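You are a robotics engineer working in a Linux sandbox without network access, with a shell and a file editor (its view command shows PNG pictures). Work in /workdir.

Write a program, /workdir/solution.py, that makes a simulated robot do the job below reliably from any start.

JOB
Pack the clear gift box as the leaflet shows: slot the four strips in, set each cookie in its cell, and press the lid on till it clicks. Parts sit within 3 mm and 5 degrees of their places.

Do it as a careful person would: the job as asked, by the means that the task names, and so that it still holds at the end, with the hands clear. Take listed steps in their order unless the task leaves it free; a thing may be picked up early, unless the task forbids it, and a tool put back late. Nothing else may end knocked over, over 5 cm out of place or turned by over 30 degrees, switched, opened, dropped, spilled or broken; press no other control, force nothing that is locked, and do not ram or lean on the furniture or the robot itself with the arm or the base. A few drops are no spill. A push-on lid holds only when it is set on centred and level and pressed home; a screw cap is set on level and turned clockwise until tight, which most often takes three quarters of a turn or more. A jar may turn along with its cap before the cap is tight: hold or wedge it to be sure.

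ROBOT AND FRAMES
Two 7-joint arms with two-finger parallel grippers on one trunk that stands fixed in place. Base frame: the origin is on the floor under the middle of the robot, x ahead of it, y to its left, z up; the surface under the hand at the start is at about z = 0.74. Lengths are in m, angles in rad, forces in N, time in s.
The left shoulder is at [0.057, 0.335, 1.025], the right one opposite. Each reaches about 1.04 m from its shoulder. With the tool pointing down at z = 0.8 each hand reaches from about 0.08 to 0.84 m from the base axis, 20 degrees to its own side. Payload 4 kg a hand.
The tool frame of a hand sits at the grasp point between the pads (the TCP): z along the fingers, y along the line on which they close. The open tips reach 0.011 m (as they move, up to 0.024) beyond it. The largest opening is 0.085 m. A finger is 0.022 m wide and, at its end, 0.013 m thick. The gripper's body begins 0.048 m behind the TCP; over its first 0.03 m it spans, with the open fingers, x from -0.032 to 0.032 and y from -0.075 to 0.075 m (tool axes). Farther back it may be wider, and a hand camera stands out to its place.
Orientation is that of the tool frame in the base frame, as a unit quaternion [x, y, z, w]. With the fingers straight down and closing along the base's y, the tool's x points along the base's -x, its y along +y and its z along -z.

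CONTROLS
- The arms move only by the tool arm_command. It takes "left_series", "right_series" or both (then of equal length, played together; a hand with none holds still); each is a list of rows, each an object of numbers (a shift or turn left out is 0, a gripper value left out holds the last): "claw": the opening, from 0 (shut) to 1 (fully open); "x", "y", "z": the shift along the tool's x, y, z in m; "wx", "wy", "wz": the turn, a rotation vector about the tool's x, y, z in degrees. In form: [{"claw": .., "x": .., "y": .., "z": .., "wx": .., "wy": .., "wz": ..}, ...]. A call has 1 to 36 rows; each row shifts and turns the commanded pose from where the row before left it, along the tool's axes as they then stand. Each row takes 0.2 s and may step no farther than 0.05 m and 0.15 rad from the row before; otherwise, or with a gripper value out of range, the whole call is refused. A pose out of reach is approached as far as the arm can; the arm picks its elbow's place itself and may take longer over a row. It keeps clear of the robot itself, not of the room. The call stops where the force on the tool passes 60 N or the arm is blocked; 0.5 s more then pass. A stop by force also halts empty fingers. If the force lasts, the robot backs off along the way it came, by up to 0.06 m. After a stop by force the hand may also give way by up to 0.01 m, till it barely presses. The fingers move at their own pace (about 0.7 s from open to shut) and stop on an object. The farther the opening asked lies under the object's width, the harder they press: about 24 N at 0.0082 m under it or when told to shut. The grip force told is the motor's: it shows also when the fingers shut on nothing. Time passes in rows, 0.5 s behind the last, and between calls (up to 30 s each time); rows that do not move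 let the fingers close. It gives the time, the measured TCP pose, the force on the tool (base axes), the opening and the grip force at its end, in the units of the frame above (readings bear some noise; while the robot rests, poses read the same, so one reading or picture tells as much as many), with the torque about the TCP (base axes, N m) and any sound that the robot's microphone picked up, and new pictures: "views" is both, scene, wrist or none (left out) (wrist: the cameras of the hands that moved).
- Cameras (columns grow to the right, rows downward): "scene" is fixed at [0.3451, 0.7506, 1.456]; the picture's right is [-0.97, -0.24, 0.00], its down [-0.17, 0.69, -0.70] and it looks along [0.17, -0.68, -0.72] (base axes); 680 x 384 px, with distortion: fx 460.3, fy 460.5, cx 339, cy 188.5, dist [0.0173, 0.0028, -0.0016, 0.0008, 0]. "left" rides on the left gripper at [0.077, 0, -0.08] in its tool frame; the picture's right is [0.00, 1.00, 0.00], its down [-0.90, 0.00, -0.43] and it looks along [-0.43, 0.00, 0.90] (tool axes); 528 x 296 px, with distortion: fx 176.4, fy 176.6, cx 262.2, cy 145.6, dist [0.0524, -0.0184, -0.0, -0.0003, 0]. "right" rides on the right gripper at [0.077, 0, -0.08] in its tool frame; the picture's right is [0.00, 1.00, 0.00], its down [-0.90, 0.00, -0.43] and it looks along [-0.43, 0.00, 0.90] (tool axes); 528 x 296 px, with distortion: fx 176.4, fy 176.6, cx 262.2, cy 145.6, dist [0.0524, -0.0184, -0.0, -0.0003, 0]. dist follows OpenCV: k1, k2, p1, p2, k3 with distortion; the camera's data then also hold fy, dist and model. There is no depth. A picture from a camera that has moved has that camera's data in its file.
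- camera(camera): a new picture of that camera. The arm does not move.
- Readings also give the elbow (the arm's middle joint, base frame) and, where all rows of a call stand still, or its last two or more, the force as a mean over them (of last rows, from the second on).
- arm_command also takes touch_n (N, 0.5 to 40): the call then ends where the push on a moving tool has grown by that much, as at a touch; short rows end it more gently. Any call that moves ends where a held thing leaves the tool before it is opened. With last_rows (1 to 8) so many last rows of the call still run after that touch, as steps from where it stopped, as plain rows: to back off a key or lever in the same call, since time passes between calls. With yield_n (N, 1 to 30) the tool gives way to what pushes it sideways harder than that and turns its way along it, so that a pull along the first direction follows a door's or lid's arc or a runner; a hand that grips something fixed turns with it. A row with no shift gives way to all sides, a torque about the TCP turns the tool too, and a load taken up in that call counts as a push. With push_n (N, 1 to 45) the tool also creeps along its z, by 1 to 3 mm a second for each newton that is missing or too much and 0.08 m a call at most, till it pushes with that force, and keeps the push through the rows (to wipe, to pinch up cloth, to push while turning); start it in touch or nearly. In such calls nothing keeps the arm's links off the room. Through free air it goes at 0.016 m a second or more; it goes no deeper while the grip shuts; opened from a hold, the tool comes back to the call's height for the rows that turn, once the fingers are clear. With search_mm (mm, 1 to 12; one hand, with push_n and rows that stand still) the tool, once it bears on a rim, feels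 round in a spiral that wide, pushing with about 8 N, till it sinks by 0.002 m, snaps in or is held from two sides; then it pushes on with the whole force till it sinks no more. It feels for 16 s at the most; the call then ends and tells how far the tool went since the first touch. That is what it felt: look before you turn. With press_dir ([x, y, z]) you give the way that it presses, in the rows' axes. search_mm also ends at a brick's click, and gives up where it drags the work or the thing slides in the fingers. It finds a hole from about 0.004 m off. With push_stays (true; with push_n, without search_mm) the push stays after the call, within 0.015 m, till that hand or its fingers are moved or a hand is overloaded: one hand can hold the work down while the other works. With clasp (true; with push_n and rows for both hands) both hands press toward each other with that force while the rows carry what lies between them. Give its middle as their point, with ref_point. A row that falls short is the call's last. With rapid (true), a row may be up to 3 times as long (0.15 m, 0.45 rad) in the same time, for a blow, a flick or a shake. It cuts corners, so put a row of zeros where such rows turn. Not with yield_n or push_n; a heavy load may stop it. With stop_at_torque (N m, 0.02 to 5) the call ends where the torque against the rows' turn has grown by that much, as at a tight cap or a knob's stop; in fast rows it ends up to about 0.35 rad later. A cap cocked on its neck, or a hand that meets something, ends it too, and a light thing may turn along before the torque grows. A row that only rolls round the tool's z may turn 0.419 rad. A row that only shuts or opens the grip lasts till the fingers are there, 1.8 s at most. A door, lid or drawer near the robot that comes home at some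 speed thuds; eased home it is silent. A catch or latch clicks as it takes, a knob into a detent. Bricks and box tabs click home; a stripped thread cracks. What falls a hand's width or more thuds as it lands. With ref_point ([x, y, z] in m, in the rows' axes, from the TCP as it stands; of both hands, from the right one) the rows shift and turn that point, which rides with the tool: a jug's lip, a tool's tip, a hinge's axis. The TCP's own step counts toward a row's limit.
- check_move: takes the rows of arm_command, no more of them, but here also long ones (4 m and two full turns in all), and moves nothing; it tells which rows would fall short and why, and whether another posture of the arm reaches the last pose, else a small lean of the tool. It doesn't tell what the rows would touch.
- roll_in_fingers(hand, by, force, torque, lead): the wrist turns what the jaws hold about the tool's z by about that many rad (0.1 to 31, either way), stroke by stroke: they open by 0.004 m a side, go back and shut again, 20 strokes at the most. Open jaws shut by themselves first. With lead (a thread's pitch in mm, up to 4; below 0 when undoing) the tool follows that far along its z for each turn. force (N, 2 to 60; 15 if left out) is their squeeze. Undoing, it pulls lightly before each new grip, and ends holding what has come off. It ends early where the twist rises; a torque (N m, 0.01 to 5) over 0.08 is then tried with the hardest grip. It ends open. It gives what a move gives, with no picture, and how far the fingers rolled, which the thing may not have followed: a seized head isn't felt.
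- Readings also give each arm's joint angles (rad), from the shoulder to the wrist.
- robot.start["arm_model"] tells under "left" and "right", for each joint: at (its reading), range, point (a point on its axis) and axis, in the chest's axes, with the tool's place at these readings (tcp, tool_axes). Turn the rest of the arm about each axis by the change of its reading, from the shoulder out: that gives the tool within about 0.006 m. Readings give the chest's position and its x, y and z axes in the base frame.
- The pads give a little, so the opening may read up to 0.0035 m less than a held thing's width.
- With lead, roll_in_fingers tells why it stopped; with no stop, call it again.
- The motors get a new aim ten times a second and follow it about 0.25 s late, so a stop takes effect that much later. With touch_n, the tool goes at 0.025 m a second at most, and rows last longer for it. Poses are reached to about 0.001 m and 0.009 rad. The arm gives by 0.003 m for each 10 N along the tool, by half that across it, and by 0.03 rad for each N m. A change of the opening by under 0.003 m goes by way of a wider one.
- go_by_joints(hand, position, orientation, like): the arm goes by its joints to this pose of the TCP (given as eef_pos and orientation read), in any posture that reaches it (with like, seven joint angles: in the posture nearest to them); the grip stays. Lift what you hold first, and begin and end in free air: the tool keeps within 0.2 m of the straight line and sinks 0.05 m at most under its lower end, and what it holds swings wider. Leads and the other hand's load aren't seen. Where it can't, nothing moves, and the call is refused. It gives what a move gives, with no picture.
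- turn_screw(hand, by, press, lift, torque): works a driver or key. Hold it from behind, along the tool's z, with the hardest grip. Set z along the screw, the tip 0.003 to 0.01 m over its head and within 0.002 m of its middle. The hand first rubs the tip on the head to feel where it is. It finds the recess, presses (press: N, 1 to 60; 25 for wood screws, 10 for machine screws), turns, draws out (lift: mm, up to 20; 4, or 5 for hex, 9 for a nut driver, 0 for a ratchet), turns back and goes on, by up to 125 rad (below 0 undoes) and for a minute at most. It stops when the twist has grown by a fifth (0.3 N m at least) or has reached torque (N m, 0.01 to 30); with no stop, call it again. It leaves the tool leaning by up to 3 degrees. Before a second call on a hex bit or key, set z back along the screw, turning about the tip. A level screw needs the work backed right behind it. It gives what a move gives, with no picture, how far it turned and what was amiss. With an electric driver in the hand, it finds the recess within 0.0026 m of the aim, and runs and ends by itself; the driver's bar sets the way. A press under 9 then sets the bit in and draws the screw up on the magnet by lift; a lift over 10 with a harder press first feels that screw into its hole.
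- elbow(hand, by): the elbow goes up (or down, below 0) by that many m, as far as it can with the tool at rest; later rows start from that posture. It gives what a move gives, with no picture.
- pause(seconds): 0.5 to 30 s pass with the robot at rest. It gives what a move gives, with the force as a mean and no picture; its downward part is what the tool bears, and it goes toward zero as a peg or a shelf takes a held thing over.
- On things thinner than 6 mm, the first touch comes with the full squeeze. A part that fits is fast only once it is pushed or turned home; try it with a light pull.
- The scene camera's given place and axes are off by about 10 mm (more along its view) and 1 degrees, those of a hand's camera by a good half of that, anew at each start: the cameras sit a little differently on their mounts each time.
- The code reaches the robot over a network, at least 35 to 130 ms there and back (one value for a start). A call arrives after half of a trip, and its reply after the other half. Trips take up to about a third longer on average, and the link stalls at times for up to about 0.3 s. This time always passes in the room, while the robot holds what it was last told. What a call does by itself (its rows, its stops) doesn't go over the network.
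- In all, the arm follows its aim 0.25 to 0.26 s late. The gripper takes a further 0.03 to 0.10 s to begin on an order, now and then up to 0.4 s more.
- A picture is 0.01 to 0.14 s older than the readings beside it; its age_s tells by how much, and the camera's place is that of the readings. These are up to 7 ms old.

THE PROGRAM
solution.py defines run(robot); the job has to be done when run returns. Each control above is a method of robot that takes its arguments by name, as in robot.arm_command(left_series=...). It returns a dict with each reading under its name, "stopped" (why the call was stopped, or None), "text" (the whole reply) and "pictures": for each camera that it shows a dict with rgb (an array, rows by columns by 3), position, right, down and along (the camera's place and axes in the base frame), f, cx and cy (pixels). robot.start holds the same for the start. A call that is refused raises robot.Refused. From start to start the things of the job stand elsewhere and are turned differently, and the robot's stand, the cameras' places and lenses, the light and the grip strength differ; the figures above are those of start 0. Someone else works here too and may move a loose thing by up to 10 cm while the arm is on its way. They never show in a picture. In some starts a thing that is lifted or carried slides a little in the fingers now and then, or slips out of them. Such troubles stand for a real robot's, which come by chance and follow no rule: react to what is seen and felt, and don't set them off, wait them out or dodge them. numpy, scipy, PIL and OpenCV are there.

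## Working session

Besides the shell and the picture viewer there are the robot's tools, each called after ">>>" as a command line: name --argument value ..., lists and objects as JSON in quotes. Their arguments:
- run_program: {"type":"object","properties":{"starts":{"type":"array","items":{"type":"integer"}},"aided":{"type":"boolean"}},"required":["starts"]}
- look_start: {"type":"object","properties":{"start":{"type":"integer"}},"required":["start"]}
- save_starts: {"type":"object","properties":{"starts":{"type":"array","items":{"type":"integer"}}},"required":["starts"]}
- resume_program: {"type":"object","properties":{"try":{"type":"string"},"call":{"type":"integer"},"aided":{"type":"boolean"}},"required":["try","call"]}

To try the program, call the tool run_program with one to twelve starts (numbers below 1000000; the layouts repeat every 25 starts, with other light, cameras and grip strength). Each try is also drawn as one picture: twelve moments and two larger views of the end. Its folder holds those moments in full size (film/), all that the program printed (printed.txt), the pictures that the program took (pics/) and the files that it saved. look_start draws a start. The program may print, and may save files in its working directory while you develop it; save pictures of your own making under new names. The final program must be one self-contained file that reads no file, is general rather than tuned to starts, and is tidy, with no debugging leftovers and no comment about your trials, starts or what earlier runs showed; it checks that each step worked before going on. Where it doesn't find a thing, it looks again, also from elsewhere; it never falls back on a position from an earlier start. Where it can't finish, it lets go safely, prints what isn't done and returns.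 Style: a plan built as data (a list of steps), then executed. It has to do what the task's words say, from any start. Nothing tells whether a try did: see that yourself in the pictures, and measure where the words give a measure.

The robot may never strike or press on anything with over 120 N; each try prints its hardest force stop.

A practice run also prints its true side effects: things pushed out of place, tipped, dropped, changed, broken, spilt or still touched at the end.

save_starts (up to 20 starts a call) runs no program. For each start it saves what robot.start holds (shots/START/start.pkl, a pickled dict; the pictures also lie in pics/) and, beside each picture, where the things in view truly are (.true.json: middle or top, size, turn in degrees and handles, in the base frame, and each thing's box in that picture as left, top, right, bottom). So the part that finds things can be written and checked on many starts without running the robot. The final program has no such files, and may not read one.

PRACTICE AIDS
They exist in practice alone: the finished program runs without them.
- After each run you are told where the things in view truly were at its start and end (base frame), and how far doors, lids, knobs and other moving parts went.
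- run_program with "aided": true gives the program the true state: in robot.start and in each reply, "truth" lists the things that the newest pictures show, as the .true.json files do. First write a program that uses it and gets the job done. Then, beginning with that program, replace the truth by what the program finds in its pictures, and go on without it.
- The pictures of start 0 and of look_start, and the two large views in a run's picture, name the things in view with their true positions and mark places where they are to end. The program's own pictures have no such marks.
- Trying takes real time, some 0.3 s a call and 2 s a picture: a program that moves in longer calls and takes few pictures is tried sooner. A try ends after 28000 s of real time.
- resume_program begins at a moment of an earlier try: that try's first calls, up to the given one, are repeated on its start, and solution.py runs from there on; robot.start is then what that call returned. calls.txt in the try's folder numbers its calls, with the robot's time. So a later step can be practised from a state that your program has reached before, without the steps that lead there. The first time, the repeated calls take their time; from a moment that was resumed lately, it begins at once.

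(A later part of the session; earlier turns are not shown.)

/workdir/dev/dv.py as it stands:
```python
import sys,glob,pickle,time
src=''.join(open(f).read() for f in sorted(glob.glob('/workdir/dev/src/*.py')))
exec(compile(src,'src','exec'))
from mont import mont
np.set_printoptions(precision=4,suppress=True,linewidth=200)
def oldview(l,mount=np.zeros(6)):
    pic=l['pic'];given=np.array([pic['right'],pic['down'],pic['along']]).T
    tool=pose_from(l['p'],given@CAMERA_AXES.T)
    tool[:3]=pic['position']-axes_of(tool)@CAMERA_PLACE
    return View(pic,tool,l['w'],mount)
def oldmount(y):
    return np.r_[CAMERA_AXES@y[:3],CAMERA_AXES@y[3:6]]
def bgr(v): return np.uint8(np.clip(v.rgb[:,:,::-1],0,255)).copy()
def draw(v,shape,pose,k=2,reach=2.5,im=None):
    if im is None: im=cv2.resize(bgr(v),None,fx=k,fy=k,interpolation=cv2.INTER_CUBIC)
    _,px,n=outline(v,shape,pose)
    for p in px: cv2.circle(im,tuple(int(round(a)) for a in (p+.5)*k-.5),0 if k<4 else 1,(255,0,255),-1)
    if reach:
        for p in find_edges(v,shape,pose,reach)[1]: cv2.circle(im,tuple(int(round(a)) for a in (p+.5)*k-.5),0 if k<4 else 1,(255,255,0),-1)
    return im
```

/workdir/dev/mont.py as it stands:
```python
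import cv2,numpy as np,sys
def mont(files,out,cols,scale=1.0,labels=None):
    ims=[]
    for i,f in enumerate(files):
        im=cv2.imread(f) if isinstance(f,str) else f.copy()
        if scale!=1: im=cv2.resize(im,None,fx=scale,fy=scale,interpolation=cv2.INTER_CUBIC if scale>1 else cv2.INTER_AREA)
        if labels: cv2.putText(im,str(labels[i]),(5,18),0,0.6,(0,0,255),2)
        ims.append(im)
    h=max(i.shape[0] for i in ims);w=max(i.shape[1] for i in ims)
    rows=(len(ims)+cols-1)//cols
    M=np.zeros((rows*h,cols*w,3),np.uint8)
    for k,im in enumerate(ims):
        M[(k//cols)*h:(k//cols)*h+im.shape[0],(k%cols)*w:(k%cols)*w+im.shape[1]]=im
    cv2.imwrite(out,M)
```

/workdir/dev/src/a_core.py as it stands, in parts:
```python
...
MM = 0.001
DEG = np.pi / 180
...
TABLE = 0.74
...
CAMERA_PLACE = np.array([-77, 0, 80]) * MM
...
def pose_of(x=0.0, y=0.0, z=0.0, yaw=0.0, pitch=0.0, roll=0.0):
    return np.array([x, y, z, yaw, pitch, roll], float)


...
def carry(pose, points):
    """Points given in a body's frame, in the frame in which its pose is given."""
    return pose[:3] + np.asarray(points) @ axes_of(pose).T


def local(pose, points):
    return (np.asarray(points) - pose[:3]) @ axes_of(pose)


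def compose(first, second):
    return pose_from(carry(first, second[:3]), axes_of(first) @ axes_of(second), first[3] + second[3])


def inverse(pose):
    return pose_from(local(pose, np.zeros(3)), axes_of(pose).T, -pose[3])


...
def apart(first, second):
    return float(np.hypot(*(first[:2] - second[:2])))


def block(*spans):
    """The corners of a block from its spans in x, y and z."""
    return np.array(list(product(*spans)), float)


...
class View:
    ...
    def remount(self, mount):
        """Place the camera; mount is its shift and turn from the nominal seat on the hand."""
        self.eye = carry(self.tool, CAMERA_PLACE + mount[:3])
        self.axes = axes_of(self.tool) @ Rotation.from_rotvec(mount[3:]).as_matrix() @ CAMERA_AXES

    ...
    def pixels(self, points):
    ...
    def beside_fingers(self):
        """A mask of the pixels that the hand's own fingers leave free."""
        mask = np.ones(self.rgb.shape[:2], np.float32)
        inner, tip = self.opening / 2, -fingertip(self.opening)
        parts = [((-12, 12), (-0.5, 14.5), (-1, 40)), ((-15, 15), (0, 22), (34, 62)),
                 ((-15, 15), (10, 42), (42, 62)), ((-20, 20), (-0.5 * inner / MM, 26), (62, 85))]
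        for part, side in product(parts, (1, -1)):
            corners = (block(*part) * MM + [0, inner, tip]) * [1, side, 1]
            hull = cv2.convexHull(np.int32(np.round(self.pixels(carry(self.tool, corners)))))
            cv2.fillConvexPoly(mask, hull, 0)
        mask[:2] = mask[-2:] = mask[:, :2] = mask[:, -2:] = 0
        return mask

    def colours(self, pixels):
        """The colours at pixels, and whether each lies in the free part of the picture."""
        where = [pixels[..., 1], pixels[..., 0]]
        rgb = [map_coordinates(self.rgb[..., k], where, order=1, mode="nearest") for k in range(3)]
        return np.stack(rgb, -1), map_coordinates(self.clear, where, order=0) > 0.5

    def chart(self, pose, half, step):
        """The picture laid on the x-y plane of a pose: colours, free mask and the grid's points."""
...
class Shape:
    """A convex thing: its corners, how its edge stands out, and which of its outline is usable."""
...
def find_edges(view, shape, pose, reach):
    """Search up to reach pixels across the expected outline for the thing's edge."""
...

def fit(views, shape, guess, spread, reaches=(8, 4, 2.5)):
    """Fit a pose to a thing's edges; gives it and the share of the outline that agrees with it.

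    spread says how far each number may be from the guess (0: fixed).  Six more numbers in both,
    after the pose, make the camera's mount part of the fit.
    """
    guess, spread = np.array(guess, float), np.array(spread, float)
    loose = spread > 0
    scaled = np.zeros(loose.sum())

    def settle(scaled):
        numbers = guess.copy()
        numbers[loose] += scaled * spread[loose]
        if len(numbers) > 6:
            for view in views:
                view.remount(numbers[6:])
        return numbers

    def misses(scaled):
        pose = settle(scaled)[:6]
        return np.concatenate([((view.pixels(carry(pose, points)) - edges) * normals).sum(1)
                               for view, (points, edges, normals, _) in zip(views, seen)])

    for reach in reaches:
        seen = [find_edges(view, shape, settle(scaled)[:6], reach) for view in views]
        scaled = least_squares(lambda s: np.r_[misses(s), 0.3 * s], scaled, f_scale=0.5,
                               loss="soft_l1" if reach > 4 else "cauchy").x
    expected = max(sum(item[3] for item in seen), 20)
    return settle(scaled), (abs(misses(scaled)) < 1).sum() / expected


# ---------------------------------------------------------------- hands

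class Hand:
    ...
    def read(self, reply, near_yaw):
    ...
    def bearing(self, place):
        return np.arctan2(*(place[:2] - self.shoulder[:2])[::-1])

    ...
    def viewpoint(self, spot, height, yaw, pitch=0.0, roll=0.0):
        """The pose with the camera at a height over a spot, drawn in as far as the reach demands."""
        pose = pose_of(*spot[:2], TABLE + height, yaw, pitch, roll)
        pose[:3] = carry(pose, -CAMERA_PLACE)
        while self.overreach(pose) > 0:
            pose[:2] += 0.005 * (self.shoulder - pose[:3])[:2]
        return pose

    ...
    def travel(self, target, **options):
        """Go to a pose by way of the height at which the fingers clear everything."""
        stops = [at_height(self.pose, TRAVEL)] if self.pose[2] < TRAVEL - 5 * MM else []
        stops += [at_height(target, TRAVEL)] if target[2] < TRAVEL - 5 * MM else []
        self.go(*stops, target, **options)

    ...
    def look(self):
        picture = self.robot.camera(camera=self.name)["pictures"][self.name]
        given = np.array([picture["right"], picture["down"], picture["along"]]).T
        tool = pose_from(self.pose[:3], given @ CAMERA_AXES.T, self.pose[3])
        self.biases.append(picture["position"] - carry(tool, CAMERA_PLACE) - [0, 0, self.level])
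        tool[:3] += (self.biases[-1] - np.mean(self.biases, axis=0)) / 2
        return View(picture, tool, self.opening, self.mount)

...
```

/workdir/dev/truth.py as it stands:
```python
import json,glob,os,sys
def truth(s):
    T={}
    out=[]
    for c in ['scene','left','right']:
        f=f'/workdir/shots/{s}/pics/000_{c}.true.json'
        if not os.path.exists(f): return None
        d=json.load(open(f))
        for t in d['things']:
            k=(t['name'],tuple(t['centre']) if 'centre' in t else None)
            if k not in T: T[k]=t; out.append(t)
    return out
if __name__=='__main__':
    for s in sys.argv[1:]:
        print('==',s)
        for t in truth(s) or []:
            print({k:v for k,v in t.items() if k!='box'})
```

View /workdir/dev/m1.png

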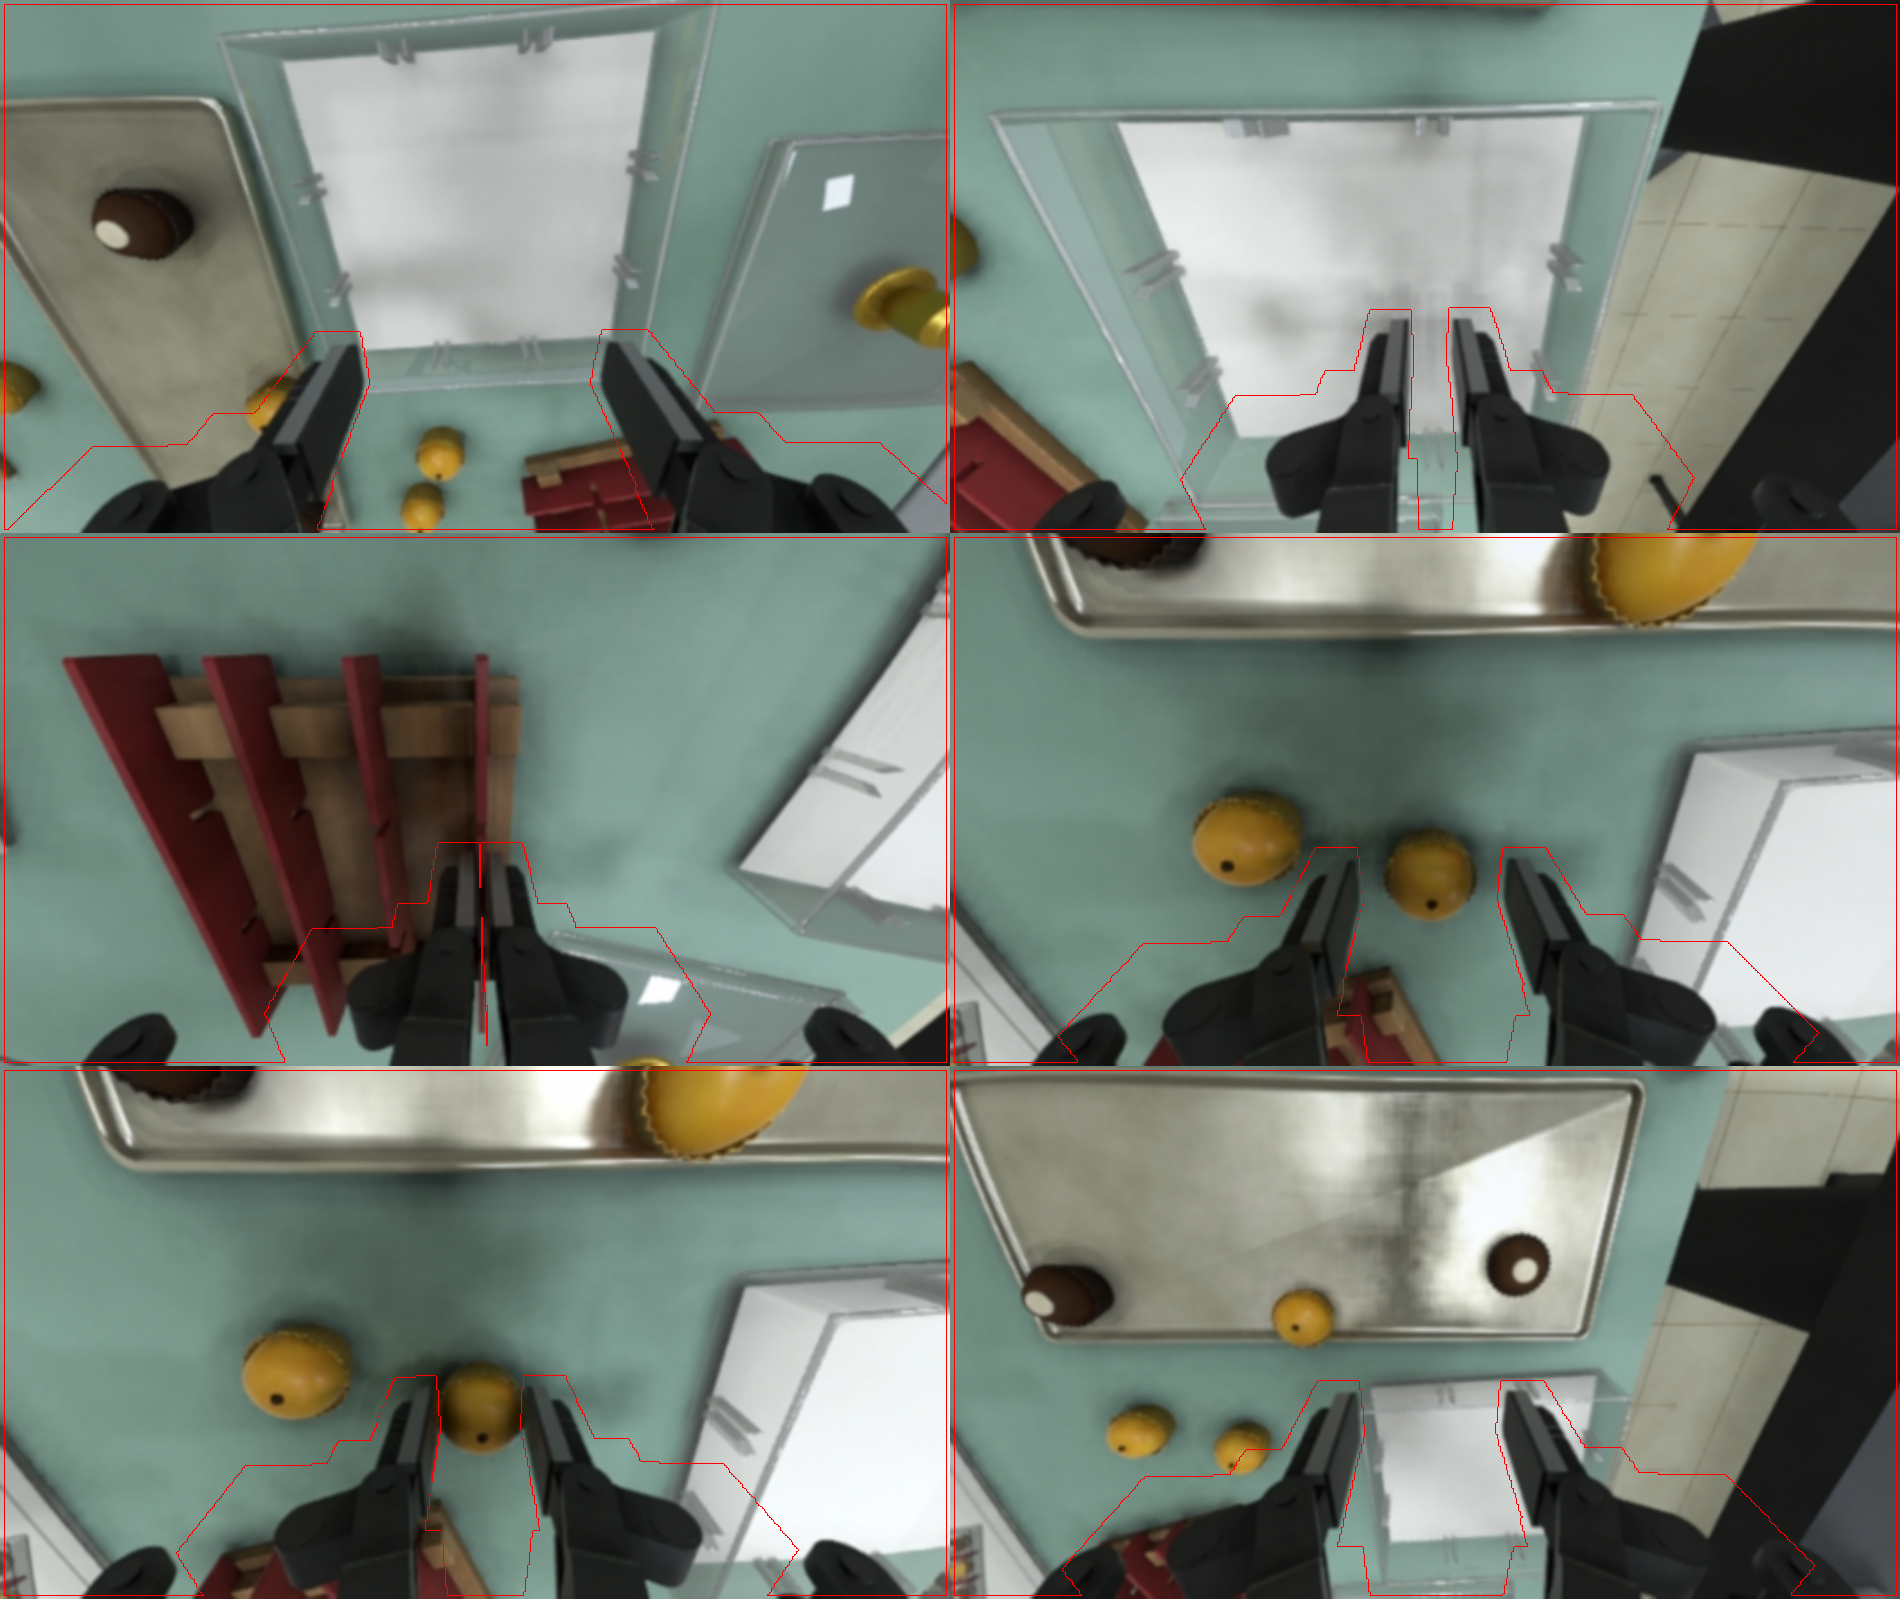

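```bash
cd /workdir/dev/src; python - <<'E'
s=open('a_core.py').read()
old=s[s.index("        parts = [((-12, 12)"):s.index("        for part, side in product")]
new='''        parts = [((-12, 12), (0, 14), (0, 40)), ((-14, 14), (1, 19), (36, 62)), ((-13, 13), (10, 33), (45, 62)),
                 ((-18, 18), (1 - 0.4 * inner / MM, 24), (62, 85)), ((-11, 11), (24, 62), (63, 85))]
'''
s=s.replace(old,new)
open('a_core.py','w').write(s)
E
cat > b_box.py <<'E'
# ---------------------------------------------------------------- the box

FLOOR = TABLE + 5.2 * MM
FLOOR_HALF = 77.2 * MM
RIM = TABLE + 36 * MM
GROOVE = 26.6 * MM
CELL = 53.3 * MM


def floor_edge(points, eye):
    """The floor's edge shows between the ribs, and only from inside its wall."""
    size = abs(points[:, :2])
    along = size.min(1)
    facing = (np.sign(points[:, :2]) * eye[:2])[np.arange(len(points)), size.argmax(1)]
    return (abs(along - GROOVE) > 13 * MM) & (along < 69 * MM) & (facing < 64 * MM)


def white_on_table(inside, outside):
    return (inside - outside)[..., 0] / 14 * (outside[..., 1] > 0.3 * inside[..., 1]) * (inside[..., 2] > 0.7 * inside[..., 0])


BOX = Shape(block((-FLOOR_HALF, FLOOR_HALF), (-FLOOR_HALF, FLOOR_HALF), (0,)), white_on_table, floor_edge)


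def spot_box(view, around, half=0.3):
    """The place and yaw at which a square of the floor's size is whiter than all round it."""
    step, best = 2.5 * MM, (0.0, None)
    inner, outer, length = (round(size / step) for size in (FLOOR_HALF - 8 * MM, FLOOR_HALF + 13 * MM, 0.14))
    for yaw in np.arange(-45, 45, 3) * DEG:
        rgb, free, points = view.chart(pose_of(*around[:2], FLOOR, yaw), half, step)
        white = np.log(rgb.min(2) + 20)
        scores = []
        for axis, sign in product((0, 1), (1, -1)):
            rise = np.roll(white, -sign * inner, axis) - np.roll(white, -sign * outer, axis)
            rise = np.clip(rise, -0.3, 0.3) * np.roll(free, -sign * outer, axis)
            scores.append(cv2.blur(rise, (length, 2) if axis == 0 else (2, length)))
        score = (np.min(scores, 0) + np.mean(scores, 0))[outer:-outer, outer:-outer]
        index = np.unravel_index(score.argmax(), score.shape)
        if score[index] > best[0]:
            best = score[index], pose_of(*points[outer:, outer:][index], yaw)
    return best[1] if best[0] > 0.25 else None


def fit_box(view, guess):
    pose, agreement = fit([view], BOX, guess, [0.01, 0.01, 0, 0.1, 0, 0])
    return pose if agreement > 0.6 else None


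def calibrate(hand, box):
    """Find how the camera sits on the hand from views of the box's floor; False if they disagree."""
    views = []
    for turn, height, pitch, roll in [(20, 0.21, 5, 0), (60, 0.17, -22, 0), (100, 0.17, 0, 22),
                                      (130, 0.25, 5, 0), (160, 0.17, -10, -22), (200, 0.17, 8, 0),
                                      (240, 0.21, -22, 0)]:
        yaw = hand.bearing(box) + hand.side * turn * DEG
        spot = carry(pose_of(*box[:3], yaw), [-0.015 - 0.001 * max(pitch + 22, 0), 0, 0])
        hand.travel(hand.viewpoint(spot, height, yaw, pitch * DEG, roll * DEG))
        views.append(hand.look())
    numbers, agreement = fit(views, BOX, np.r_[box, hand.mount],
                             [0.02, 0.02, 0.002, 0.1, 0, 0, 0.01, 0.01, 0.01, 0.015, 0.015, 0.015],
                             reaches=(18, 9, 4, 2.5))
    if agreement < 0.85:
        return False
    hand.mount = numbers[6:]
    hand.level += numbers[2] - FLOOR
    hand.pose[2] -= numbers[2] - FLOOR
    return True


E
cd ..; python - <<'E'
from dv import *
from truth import truth
L=pickle.load(open('../runs/006_start0/left.pkl','rb'))
V=[oldview(l) for l in L if l['tag']=='box']
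t=time.time()
b=spot_box(V[-1],np.array([0.45,0.1]));print(b,time.time()-t)
n,a=fit(V,BOX,np.r_[b,np.zeros(6)],[0.02, 0.02, 0.002, 0.1, 0, 0, 0.01, 0.01, 0.01, 0.015, 0.015, 0.015],reaches=(18, 9, 4, 2.5));print(n*1000,a,time.time()-t)
for v in V: print(fit([v],BOX,n[:6],[0.01, 0.01, 0, 0.1, 0, 0]))
mont([draw(V[i],BOX,n[:6],1.2 and 1) for i in range(9)],'m1.png',3)
for f in sorted(glob.glob('../runs/*/survey.pkl')):
    d=pickle.load(open(f,'rb'));s=int(f.split('start')[1].split('/')[0])
    v=oldview(d['L'][1]);b=spot_box(v,np.array([0.45,0.1]))
    T=truth(s);T=[t for t in T or [] if 'box' in t['name']]
    print(s,b,T and (T[0]['centre'],T[0]['yaw']))
E
```

```text
[0.4516 0.1176 0.7452 0.0524 0.     0.    ] 0.29892921447753906
[452.2937 119.3977 744.8719  64.6205   0.       0.      -3.3834  -2.2461  -2.4994  -0.484    2.9054  -5.2276] 0.9964349376114082 0.9663183689117432
(array([0.4521, 0.1193, 0.7449, 0.0645, 0.    , 0.    ]), np.float64(1.0))
(array([0.4525, 0.1193, 0.7449, 0.0647, 0.    , 0.    ]), np.float64(0.9944444444444445))
(array([0.4519, 0.1195, 0.7449, 0.064 , 0.    , 0.    ]), np.float64(1.0))
(array([0.4523, 0.1193, 0.7449, 0.0652, 0.    , 0.    ]), np.float64(1.0))
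(array([0.4523, 0.1193, 0.7449, 0.0645, 0.    , 0.    ]), np.float64(1.0))
(array([0.4523, 0.1196, 0.7449, 0.0654, 0.    , 0.    ]), np.float64(1.0))
(array([0.4523, 0.1194, 0.7449, 0.0651, 0.    , 0.    ]), np.float64(1.0))
(array([0.4521, 0.1195, 0.7449, 0.0645, 0.    , 0.    ]), np.float64(0.9830508474576272))
(array([0.4522, 0.1193, 0.7449, 0.0647, 0.    , 0.    ]), np.float64(1.0))
(array([0.4519, 0.1196, 0.7449, 0.0639, 0.    , 0.    ]), np.float64(1.0))
(array([0.4525, 0.1194, 0.7449, 0.0644, 0.    , 0.    ]), np.float64(0.9944444444444445))
(array([0.4524, 0.1194, 0.7449, 0.0643, 0.    , 0.    ]), np.float64(1.0))
14 None []
23 [ 0.43    0.1247  0.7452 -0.1047  0.      0.    ] []
24 [ 0.4749  0.0657  0.7452 -0.1571  0.      0.    ] []
3 [ 0.5326  0.0799  0.7452 -0.2094  0.      0.    ] []
5 [ 0.3484  0.0728  0.7452 -0.0524  0.      0.    ] []
6 None []
25 [0.4525 0.115  0.7452 0.     0.     0.    ] ([0.453, 0.119, 0.758], -87.0)
26 None ([0.358, -0.011, 0.758], -90.0)
27 [ 0.4239  0.0788  0.7452 -0.1571  0.      0.    ] ([0.426, 0.082, 0.758], -98.0)
29 [ 0.3736  0.0574  0.7452 -0.4189  0.      0.    ] ([0.373, 0.056, 0.758], -113.0)
32 [ 0.4863  0.0756  0.7452 -0.0524  0.      0.    ] ([0.482, 0.073, 0.758], -4.0)
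33 [ 0.375   0.0739  0.7452 -0.1571  0.      0.    ] ([0.372, 0.076, 0.758], -98.0)
34 [ 0.501   0.1501  0.7452 -0.1571  0.      0.    ] ([0.5, 0.151, 0.758], -98.0)
35 [ 0.4648  0.1454  0.7452 -0.2094  0.      0.    ] ([0.469, 0.145, 0.758], 169.0)
36 [ 0.5061  0.1796  0.7452 -0.1047  0.      0.    ] ([0.502, 0.184, 0.758], -6.0)
37 [0.3675 0.135  0.7452 0.     0.     0.    ] ([0.364, 0.137, 0.758], -91.0)
```

```bash
cd /workdir/dev/src; python - <<'E'
s=open('a_core.py').read()
old=s[s.index("def fit(views"):s.index("# ---------------------------------------------------------------- hands")]
new='''def fit(views, shape, guess, spread, reaches=(8, 4, 2.5)):
    """Fit a pose to a thing's edges; gives it and the share of the outline that agrees with it.

    spread says how far the pose may be from the guess, in the thing's own axes (0: not at all).
    With six more numbers in it, the views' camera mount is fitted as well.
    """
    spread = np.array(spread, float)
    loose, mount = spread > 0, views[0].mount

    def pose_at(scaled):
        change = np.zeros(len(spread))
        change[loose] = scaled * spread[loose]
        if len(change) > 6:
            for view in views:
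                view.remount(mount + change[6:])
        return compose(guess, change[:6])

    def misses(scaled):
        pose = pose_at(scaled)
        return np.concatenate([((view.pixels(carry(pose, points)) - edges) * normals).sum(1)
                               for view, (points, edges, normals, _) in zip(views, seen)])

    scaled = np.zeros(loose.sum())
    for reach in reaches:
        seen = [find_edges(view, shape, pose_at(scaled), reach) for view in views]
        scaled = least_squares(lambda s: np.r_[misses(s), 0.3 * s], scaled, f_scale=0.5, diff_step=None,
                               loss="soft_l1" if reach > 4 else "cauchy").x
    expected = max(sum(item[3] for item in seen), 20)
    return pose_at(scaled), (abs(misses(scaled)) < 1).sum() / expected


'''.replace(" diff_step=None,","")
s=s.replace(old,new)
s=s.replace('''        self.eye = carry(self.tool, CAMERA_PLACE + mount[:3])
''','''        self.mount = mount
        self.eye = carry(self.tool, CAMERA_PLACE + mount[:3])
''')
open('a_core.py','w').write(s)
s=open('b_box.py').read()
old=s[s.index("    numbers, agreement = fit(views"):]
new='''    box, agreement = fit(views, BOX, box, [0.02, 0.02, 0.002, 0.1, 0, 0] + [0.01] * 3 + [0.015] * 3,
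                         reaches=(18, 9, 4, 2.5))
    print("DEV calib", hand.name, (box * 1000).round(1), (views[0].mount * 1000).round(1), round(agreement, 2))
    if agreement < 0.85:
        return False
    hand.mount = views[0].mount
    hand.level += box[2] - FLOOR
    hand.pose[2] -= box[2] - FLOOR
    return True


'''
s=s.replace(old,new)
open('b_box.py','w').write(s)
E
cat > c_strips.py <<'E'
# ---------------------------------------------------------------- strips

STRIP_HALF = 77 * MM
STRIP_HEIGHT = 24 * MM
RACK_TOP = TABLE + 32 * MM
STRIP_TOP = FLOOR + STRIP_HEIGHT
STRIP_HELD = pose_of(z=-9 * MM)
STRIP_OPENING = 20 * MM


def crimson(rgb):
    return rgb[..., 0] - 2 * rgb[..., 1] + rgb[..., 2]


def redness(rgb):
    return crimson(rgb) / (rgb.sum(-1) + 30)


def red_on_other(inside, outside):
    return (crimson(inside) - crimson(outside)) / 9 * (redness(inside) > 0.08)


STRIP = Shape(block((-STRIP_HALF, STRIP_HALF), (-1.5 * MM, 1.5 * MM), (-STRIP_HEIGHT, 0)), red_on_other)


def red_bars(view, around, half=0.2):
    """Rough poses of the red things of a strip's length that stand in a view."""
    rgb, free, points = view.chart(pose_of(*around[:2], RACK_TOP - STRIP_HEIGHT / 2), half, MM)
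    count, labels, stats, _ = cv2.connectedComponentsWithStats(np.uint8((redness(rgb) > 0.22) & free))
    bars = []
    for label in np.flatnonzero(stats[:, cv2.CC_STAT_AREA] > 300):
        spots = points[labels == label][:, :2]
        axes = np.linalg.eigh(np.cov(spots.T))[1]
        low, high = np.percentile(spots @ axes, [0.5, 99.5], axis=0)
        width, length = high - low
        if label and 0.13 < length < 0.19 and width < 0.04:
            bars.append(pose_of(*axes @ (low + high) / 2, RACK_TOP, np.arctan2(axes[1, 1], axes[0, 1])))
    return bars


def notches_up(view, strip):
    """Whether a strip, seen aslant, has its two notches in its upper edge."""
    gaps = []
    for depth in (3 * MM, STRIP_HEIGHT - 3 * MM):
        face = np.sign(local(strip, view.eye)[1]) * (1.5 * MM if depth > STRIP_HEIGHT / 2 else -1.5 * MM)
        along = np.arange(-10, 10.1, 0.5) * MM
        points = [[(side * GROOVE + x, face, -depth) for x in along] for side in (1, -1)]
        red = redness(view.colours(view.pixels(carry(strip, points)))[0])
        gaps.append((np.median(red, 1) - red[:, abs(along) < 4 * MM].min(1)).mean())
    print("DEV notch", np.round(gaps, 2))
    return gaps[0] > gaps[1]


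E
cd ..; python - <<'E'
from dv import *
from truth import truth
L=pickle.load(open('../runs/006_start0/left.pkl','rb'))
V=[oldview(l) for l in L if l['tag']=='box']
b=spot_box(V[-1],np.array([0.45,0.1]))
n,a=fit(V,BOX,b,[0.02, 0.02, 0.002, 0.1, 0, 0, 0.01, 0.01, 0.01, 0.015, 0.015, 0.015],reaches=(18, 9, 4, 2.5));m=V[0].mount;print(n,m,a)
ims=[]
for i in [16,17,18,19]:
    v=oldview(L[i],m);g=pose_of(0.632,0.225,0.772+(0.049 if i==19 else 0),108*DEG)
    for sp in ([.005,.005,0,.05,0,0],[.005,.005,.005,.05,.1,0]):
        p,a=fit([v],STRIP,g,sp);r=compose(inverse(v.tool),p);print(i,p[:3]*1000,p[3:]/DEG,round(a,2),r[:3]*1000,r[3:]/DEG)
    ims.append(draw(v,STRIP,p,3)[150:850,500:1100])
mont(ims,'m1.png',4,0.8)
L4=pickle.load(open('../runs/004_start0/left.pkl','rb'))
for i in [6,7,8]:
    l=L4[i];l.setdefault('w',0.085);v=oldview(l,m)
    for b in red_bars(v,np.array([0.68,0.24])):
        p,a=fit([v],STRIP,b,[.005,.005,0,.05,0,0],(5,3,2.5));print(i,b,p,round(a,2),notches_up(v,p))
for f in sorted(glob.glob('../runs/*/survey.pkl')):
    d=pickle.load(open(f,'rb'));s=int(f.split('start')[1].split('/')[0])
    print(s,[len(red_bars(oldview(l),np.array([0.6,0.2]),0.3)) for l in d['L']],end=';')
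E
```

```text
[ 0.4523  0.1194  0.7449  0.0646 -0.      0.    ] [-0.0034 -0.0022 -0.0025 -0.0005  0.0029 -0.0052] 0.9964349376114082
16 [631.8686 225.716  772.    ] [108.292  -0.      0.   ] 0.98 [  0.3102  -0.2605 -27.7575] [ 0.3703  0.0305 -0.1162]
16 [631.754  226.0733 772.3165] [108.3112  -1.3532   0.    ] 0.99 [  0.6852  -0.2607 -27.4409] [ 0.3868 -1.3227 -0.1163]
17 [631.6266 225.4533 772.    ] [108.2154  -0.       0.    ] 1.0 [ 0.024   0.6806 -8.7322] [ 0.309   0.051  -0.1144]
17 [631.7164 225.0327 770.6049] [108.1762   1.1588   0.    ] 1.0 [ -0.4025   0.7216 -10.1277] [ 0.2721  1.2099 -0.1144]
18 [631.8151 225.436  772.    ] [108.2162  -0.       0.    ] 0.86 [-0.0497  0.5396 -8.9313] [ 0.314   0.0514 -0.0965]
18 [631.9134 224.9395 770.5329] [108.1837   1.3816   0.    ] 0.85 [ -0.5511   0.5962 -10.399 ] [ 0.2837  1.4331 -0.0965]
19 [631.8379 225.2328 821.    ] [108.3931  -0.       0.    ] 0.89 [-0.1899  0.6368 -8.1058] [ 0.4589  0.0705 -0.095 ]
19 [631.7325 224.6171 812.692 ] [108.2047   6.2913  -0.    ] 0.92 [ -0.7329   0.913  -16.4149] [ 0.2809  6.3621 -0.0953]
DEV notch [0.2  0.01]
6 [0.6647 0.2366 0.772  1.8925 0.     0.    ] [ 0.6639  0.2358  0.772   1.892  -0.      0.    ] 0.86 True
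DEV notch [0.   0.23]
6 [0.6963 0.2469 0.772  1.8903 0.     0.    ] [ 0.6956  0.2463  0.772   1.8924 -0.      0.    ] 0.85 False
DEV notch [0.   0.24]
6 [0.728  0.2559 0.772  1.8909 0.     0.    ] [ 0.7273  0.2557  0.772   1.8912 -0.      0.    ] 0.83 False
DEV notch [0.23 0.01]
7 [0.6334 0.2262 0.772  1.8932 0.     0.    ] [ 0.6326  0.2259  0.772   1.8917 -0.      0.    ] 0.86 True
DEV notch [0.24 0.01]
7 [0.6652 0.2364 0.772  1.895  0.     0.    ] [ 0.6656  0.2329  0.772   1.8935 -0.      0.    ] 0.83 True
DEV notch [0.01 0.18]
7 [0.6966 0.2477 0.772  1.8909 0.     0.    ] [ 0.6942  0.2519  0.772   1.8919 -0.      0.    ] 0.81 False
DEV notch [0.01 0.2 ]
7 [0.728  0.2575 0.772  1.8944 0.     0.    ] [ 0.727   0.2569  0.772   1.8975 -0.      0.    ] 0.58 False
DEV notch [0.16 0.  ]
8 [0.6656 0.2367 0.772  1.8948 0.     0.    ] [ 0.6639  0.2361  0.772   1.8903 -0.      0.    ] 0.88 True
DEV notch [0.   0.16]
8 [0.6974 0.2446 0.772  1.896  0.     0.    ] [ 0.6956  0.2465  0.772   1.89   -0.      0.    ] 0.85 False
DEV notch [0.   0.22]
8 [0.7289 0.2538 0.772  1.8976 0.     0.    ] [ 0.727   0.2568  0.772   1.8902 -0.      0.    ] 0.85 False
14 [0, 3];23 [0, 0];24 [0, 4];3 [0, 4];5 [0, 0];6 [0, 2];25 [1, 1];26 [0, 0];27 [0, 1];29 [0, 0];32 [0, 3];33 [0, 1];34 [4, 0];35 [0, 4];36 [4, 0];37 [0, 0];
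```

View /workdir/dev/m1.png

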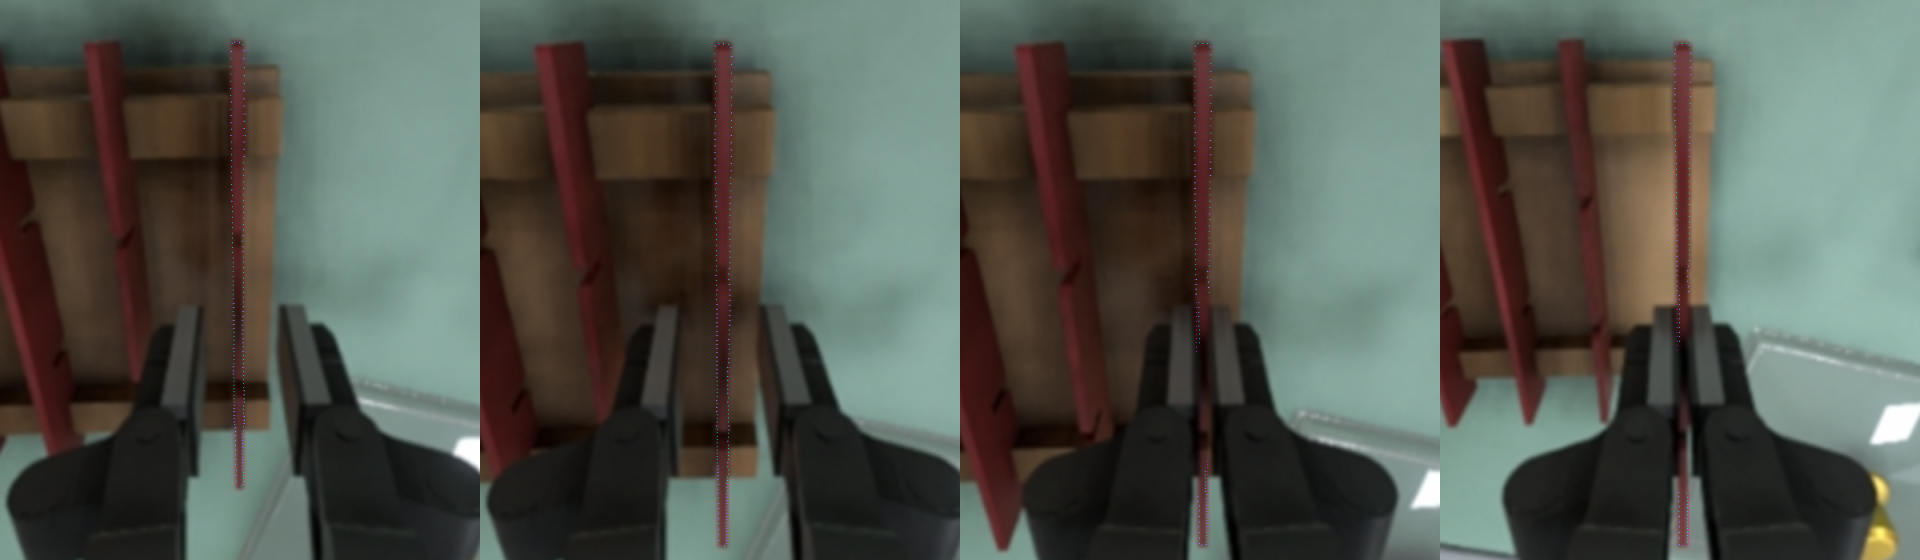

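```bash
cd /workdir/dev; cat > t1.py <<'E'
from dv import *
from truth import truth
m=np.array([-0.0034,-0.0022,-0.0025,-0.0005,0.0029,-0.0052])
L=pickle.load(open('../runs/006_start0/left.pkl','rb'));L4=pickle.load(open('../runs/004_start0/left.pkl','rb'))
def lathe(profile,n=40):
    a=np.linspace(0,2*np.pi,n,endpoint=False)
    return np.array([(r*np.cos(t),r*np.sin(t),z) for r,z in profile for t in a])*MM
def differs(i,o): return np.linalg.norm(i-o,axis=-1)/12
CK=Shape(lathe([(14,0),(17.3,12.5),(15.5,17),(12,21.5),(7,25),(3,26)]),differs)
ims=[]
def show(l,xyz):
    l.setdefault('w',0.085);v=oldview(l,m)
    p,a=fit([v],CK,pose_of(*xyz),[.004,.004,0,0,0,0],(6,3,2.5))
    c=v.pixels(p[:3]+[0,0,0.013]);k=6
    im=draw(v,CK,p,k);im=cv2.copyMakeBorder(im,300,300,300,300,0)
    x,y=(c*k).astype(int)+300;ims.append(im[y-220:y+220,x-240:x+240]);print(p[:3]*1000,round(a,2),np.degrees(np.arctan2(apart(v.eye,p),v.eye[2]-p[2])).round())
for l in (L[20],L[21],L4[14],L4[6]): show(l,(0.622,0.092,0.74))
for l in (L[20],L4[14]): show(l,(0.686,0.074,0.74))
show(L4[14],(0.568,-0.008,0.744))
for l in (L[14],L[12+3],L[1],L[22]): show(l,(0.447,-0.039,0.744))
show(L4[15],(0.447,-0.039,0.744))
mont(ims,'m1.png',4)
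E
python t1.py
```

```text
[621.4     92.8167 740.    ] 0.75 36.0
[621.2935  92.9766 740.    ] 0.76 36.0
[622.1369  92.9659 740.    ] 0.49 39.0
[622.9321  91.1346 740.    ] 0.59 36.0
[685.6842  75.6333 740.    ] 0.64 39.0
[687.308   75.5425 740.    ] 0.83 56.0
[568.9905  -8.6233 744.    ] 0.4 49.0
[447.7733 -39.2243 744.    ] 0.82 51.0
[448.3257 -40.1945 744.    ] 0.9 59.0
[447.8603 -39.6575 744.    ] 0.86 46.0
[446.0021 -38.9934 744.    ] 0.91 20.0
[446.7741 -37.7346 744.    ] 0.65 40.0
```

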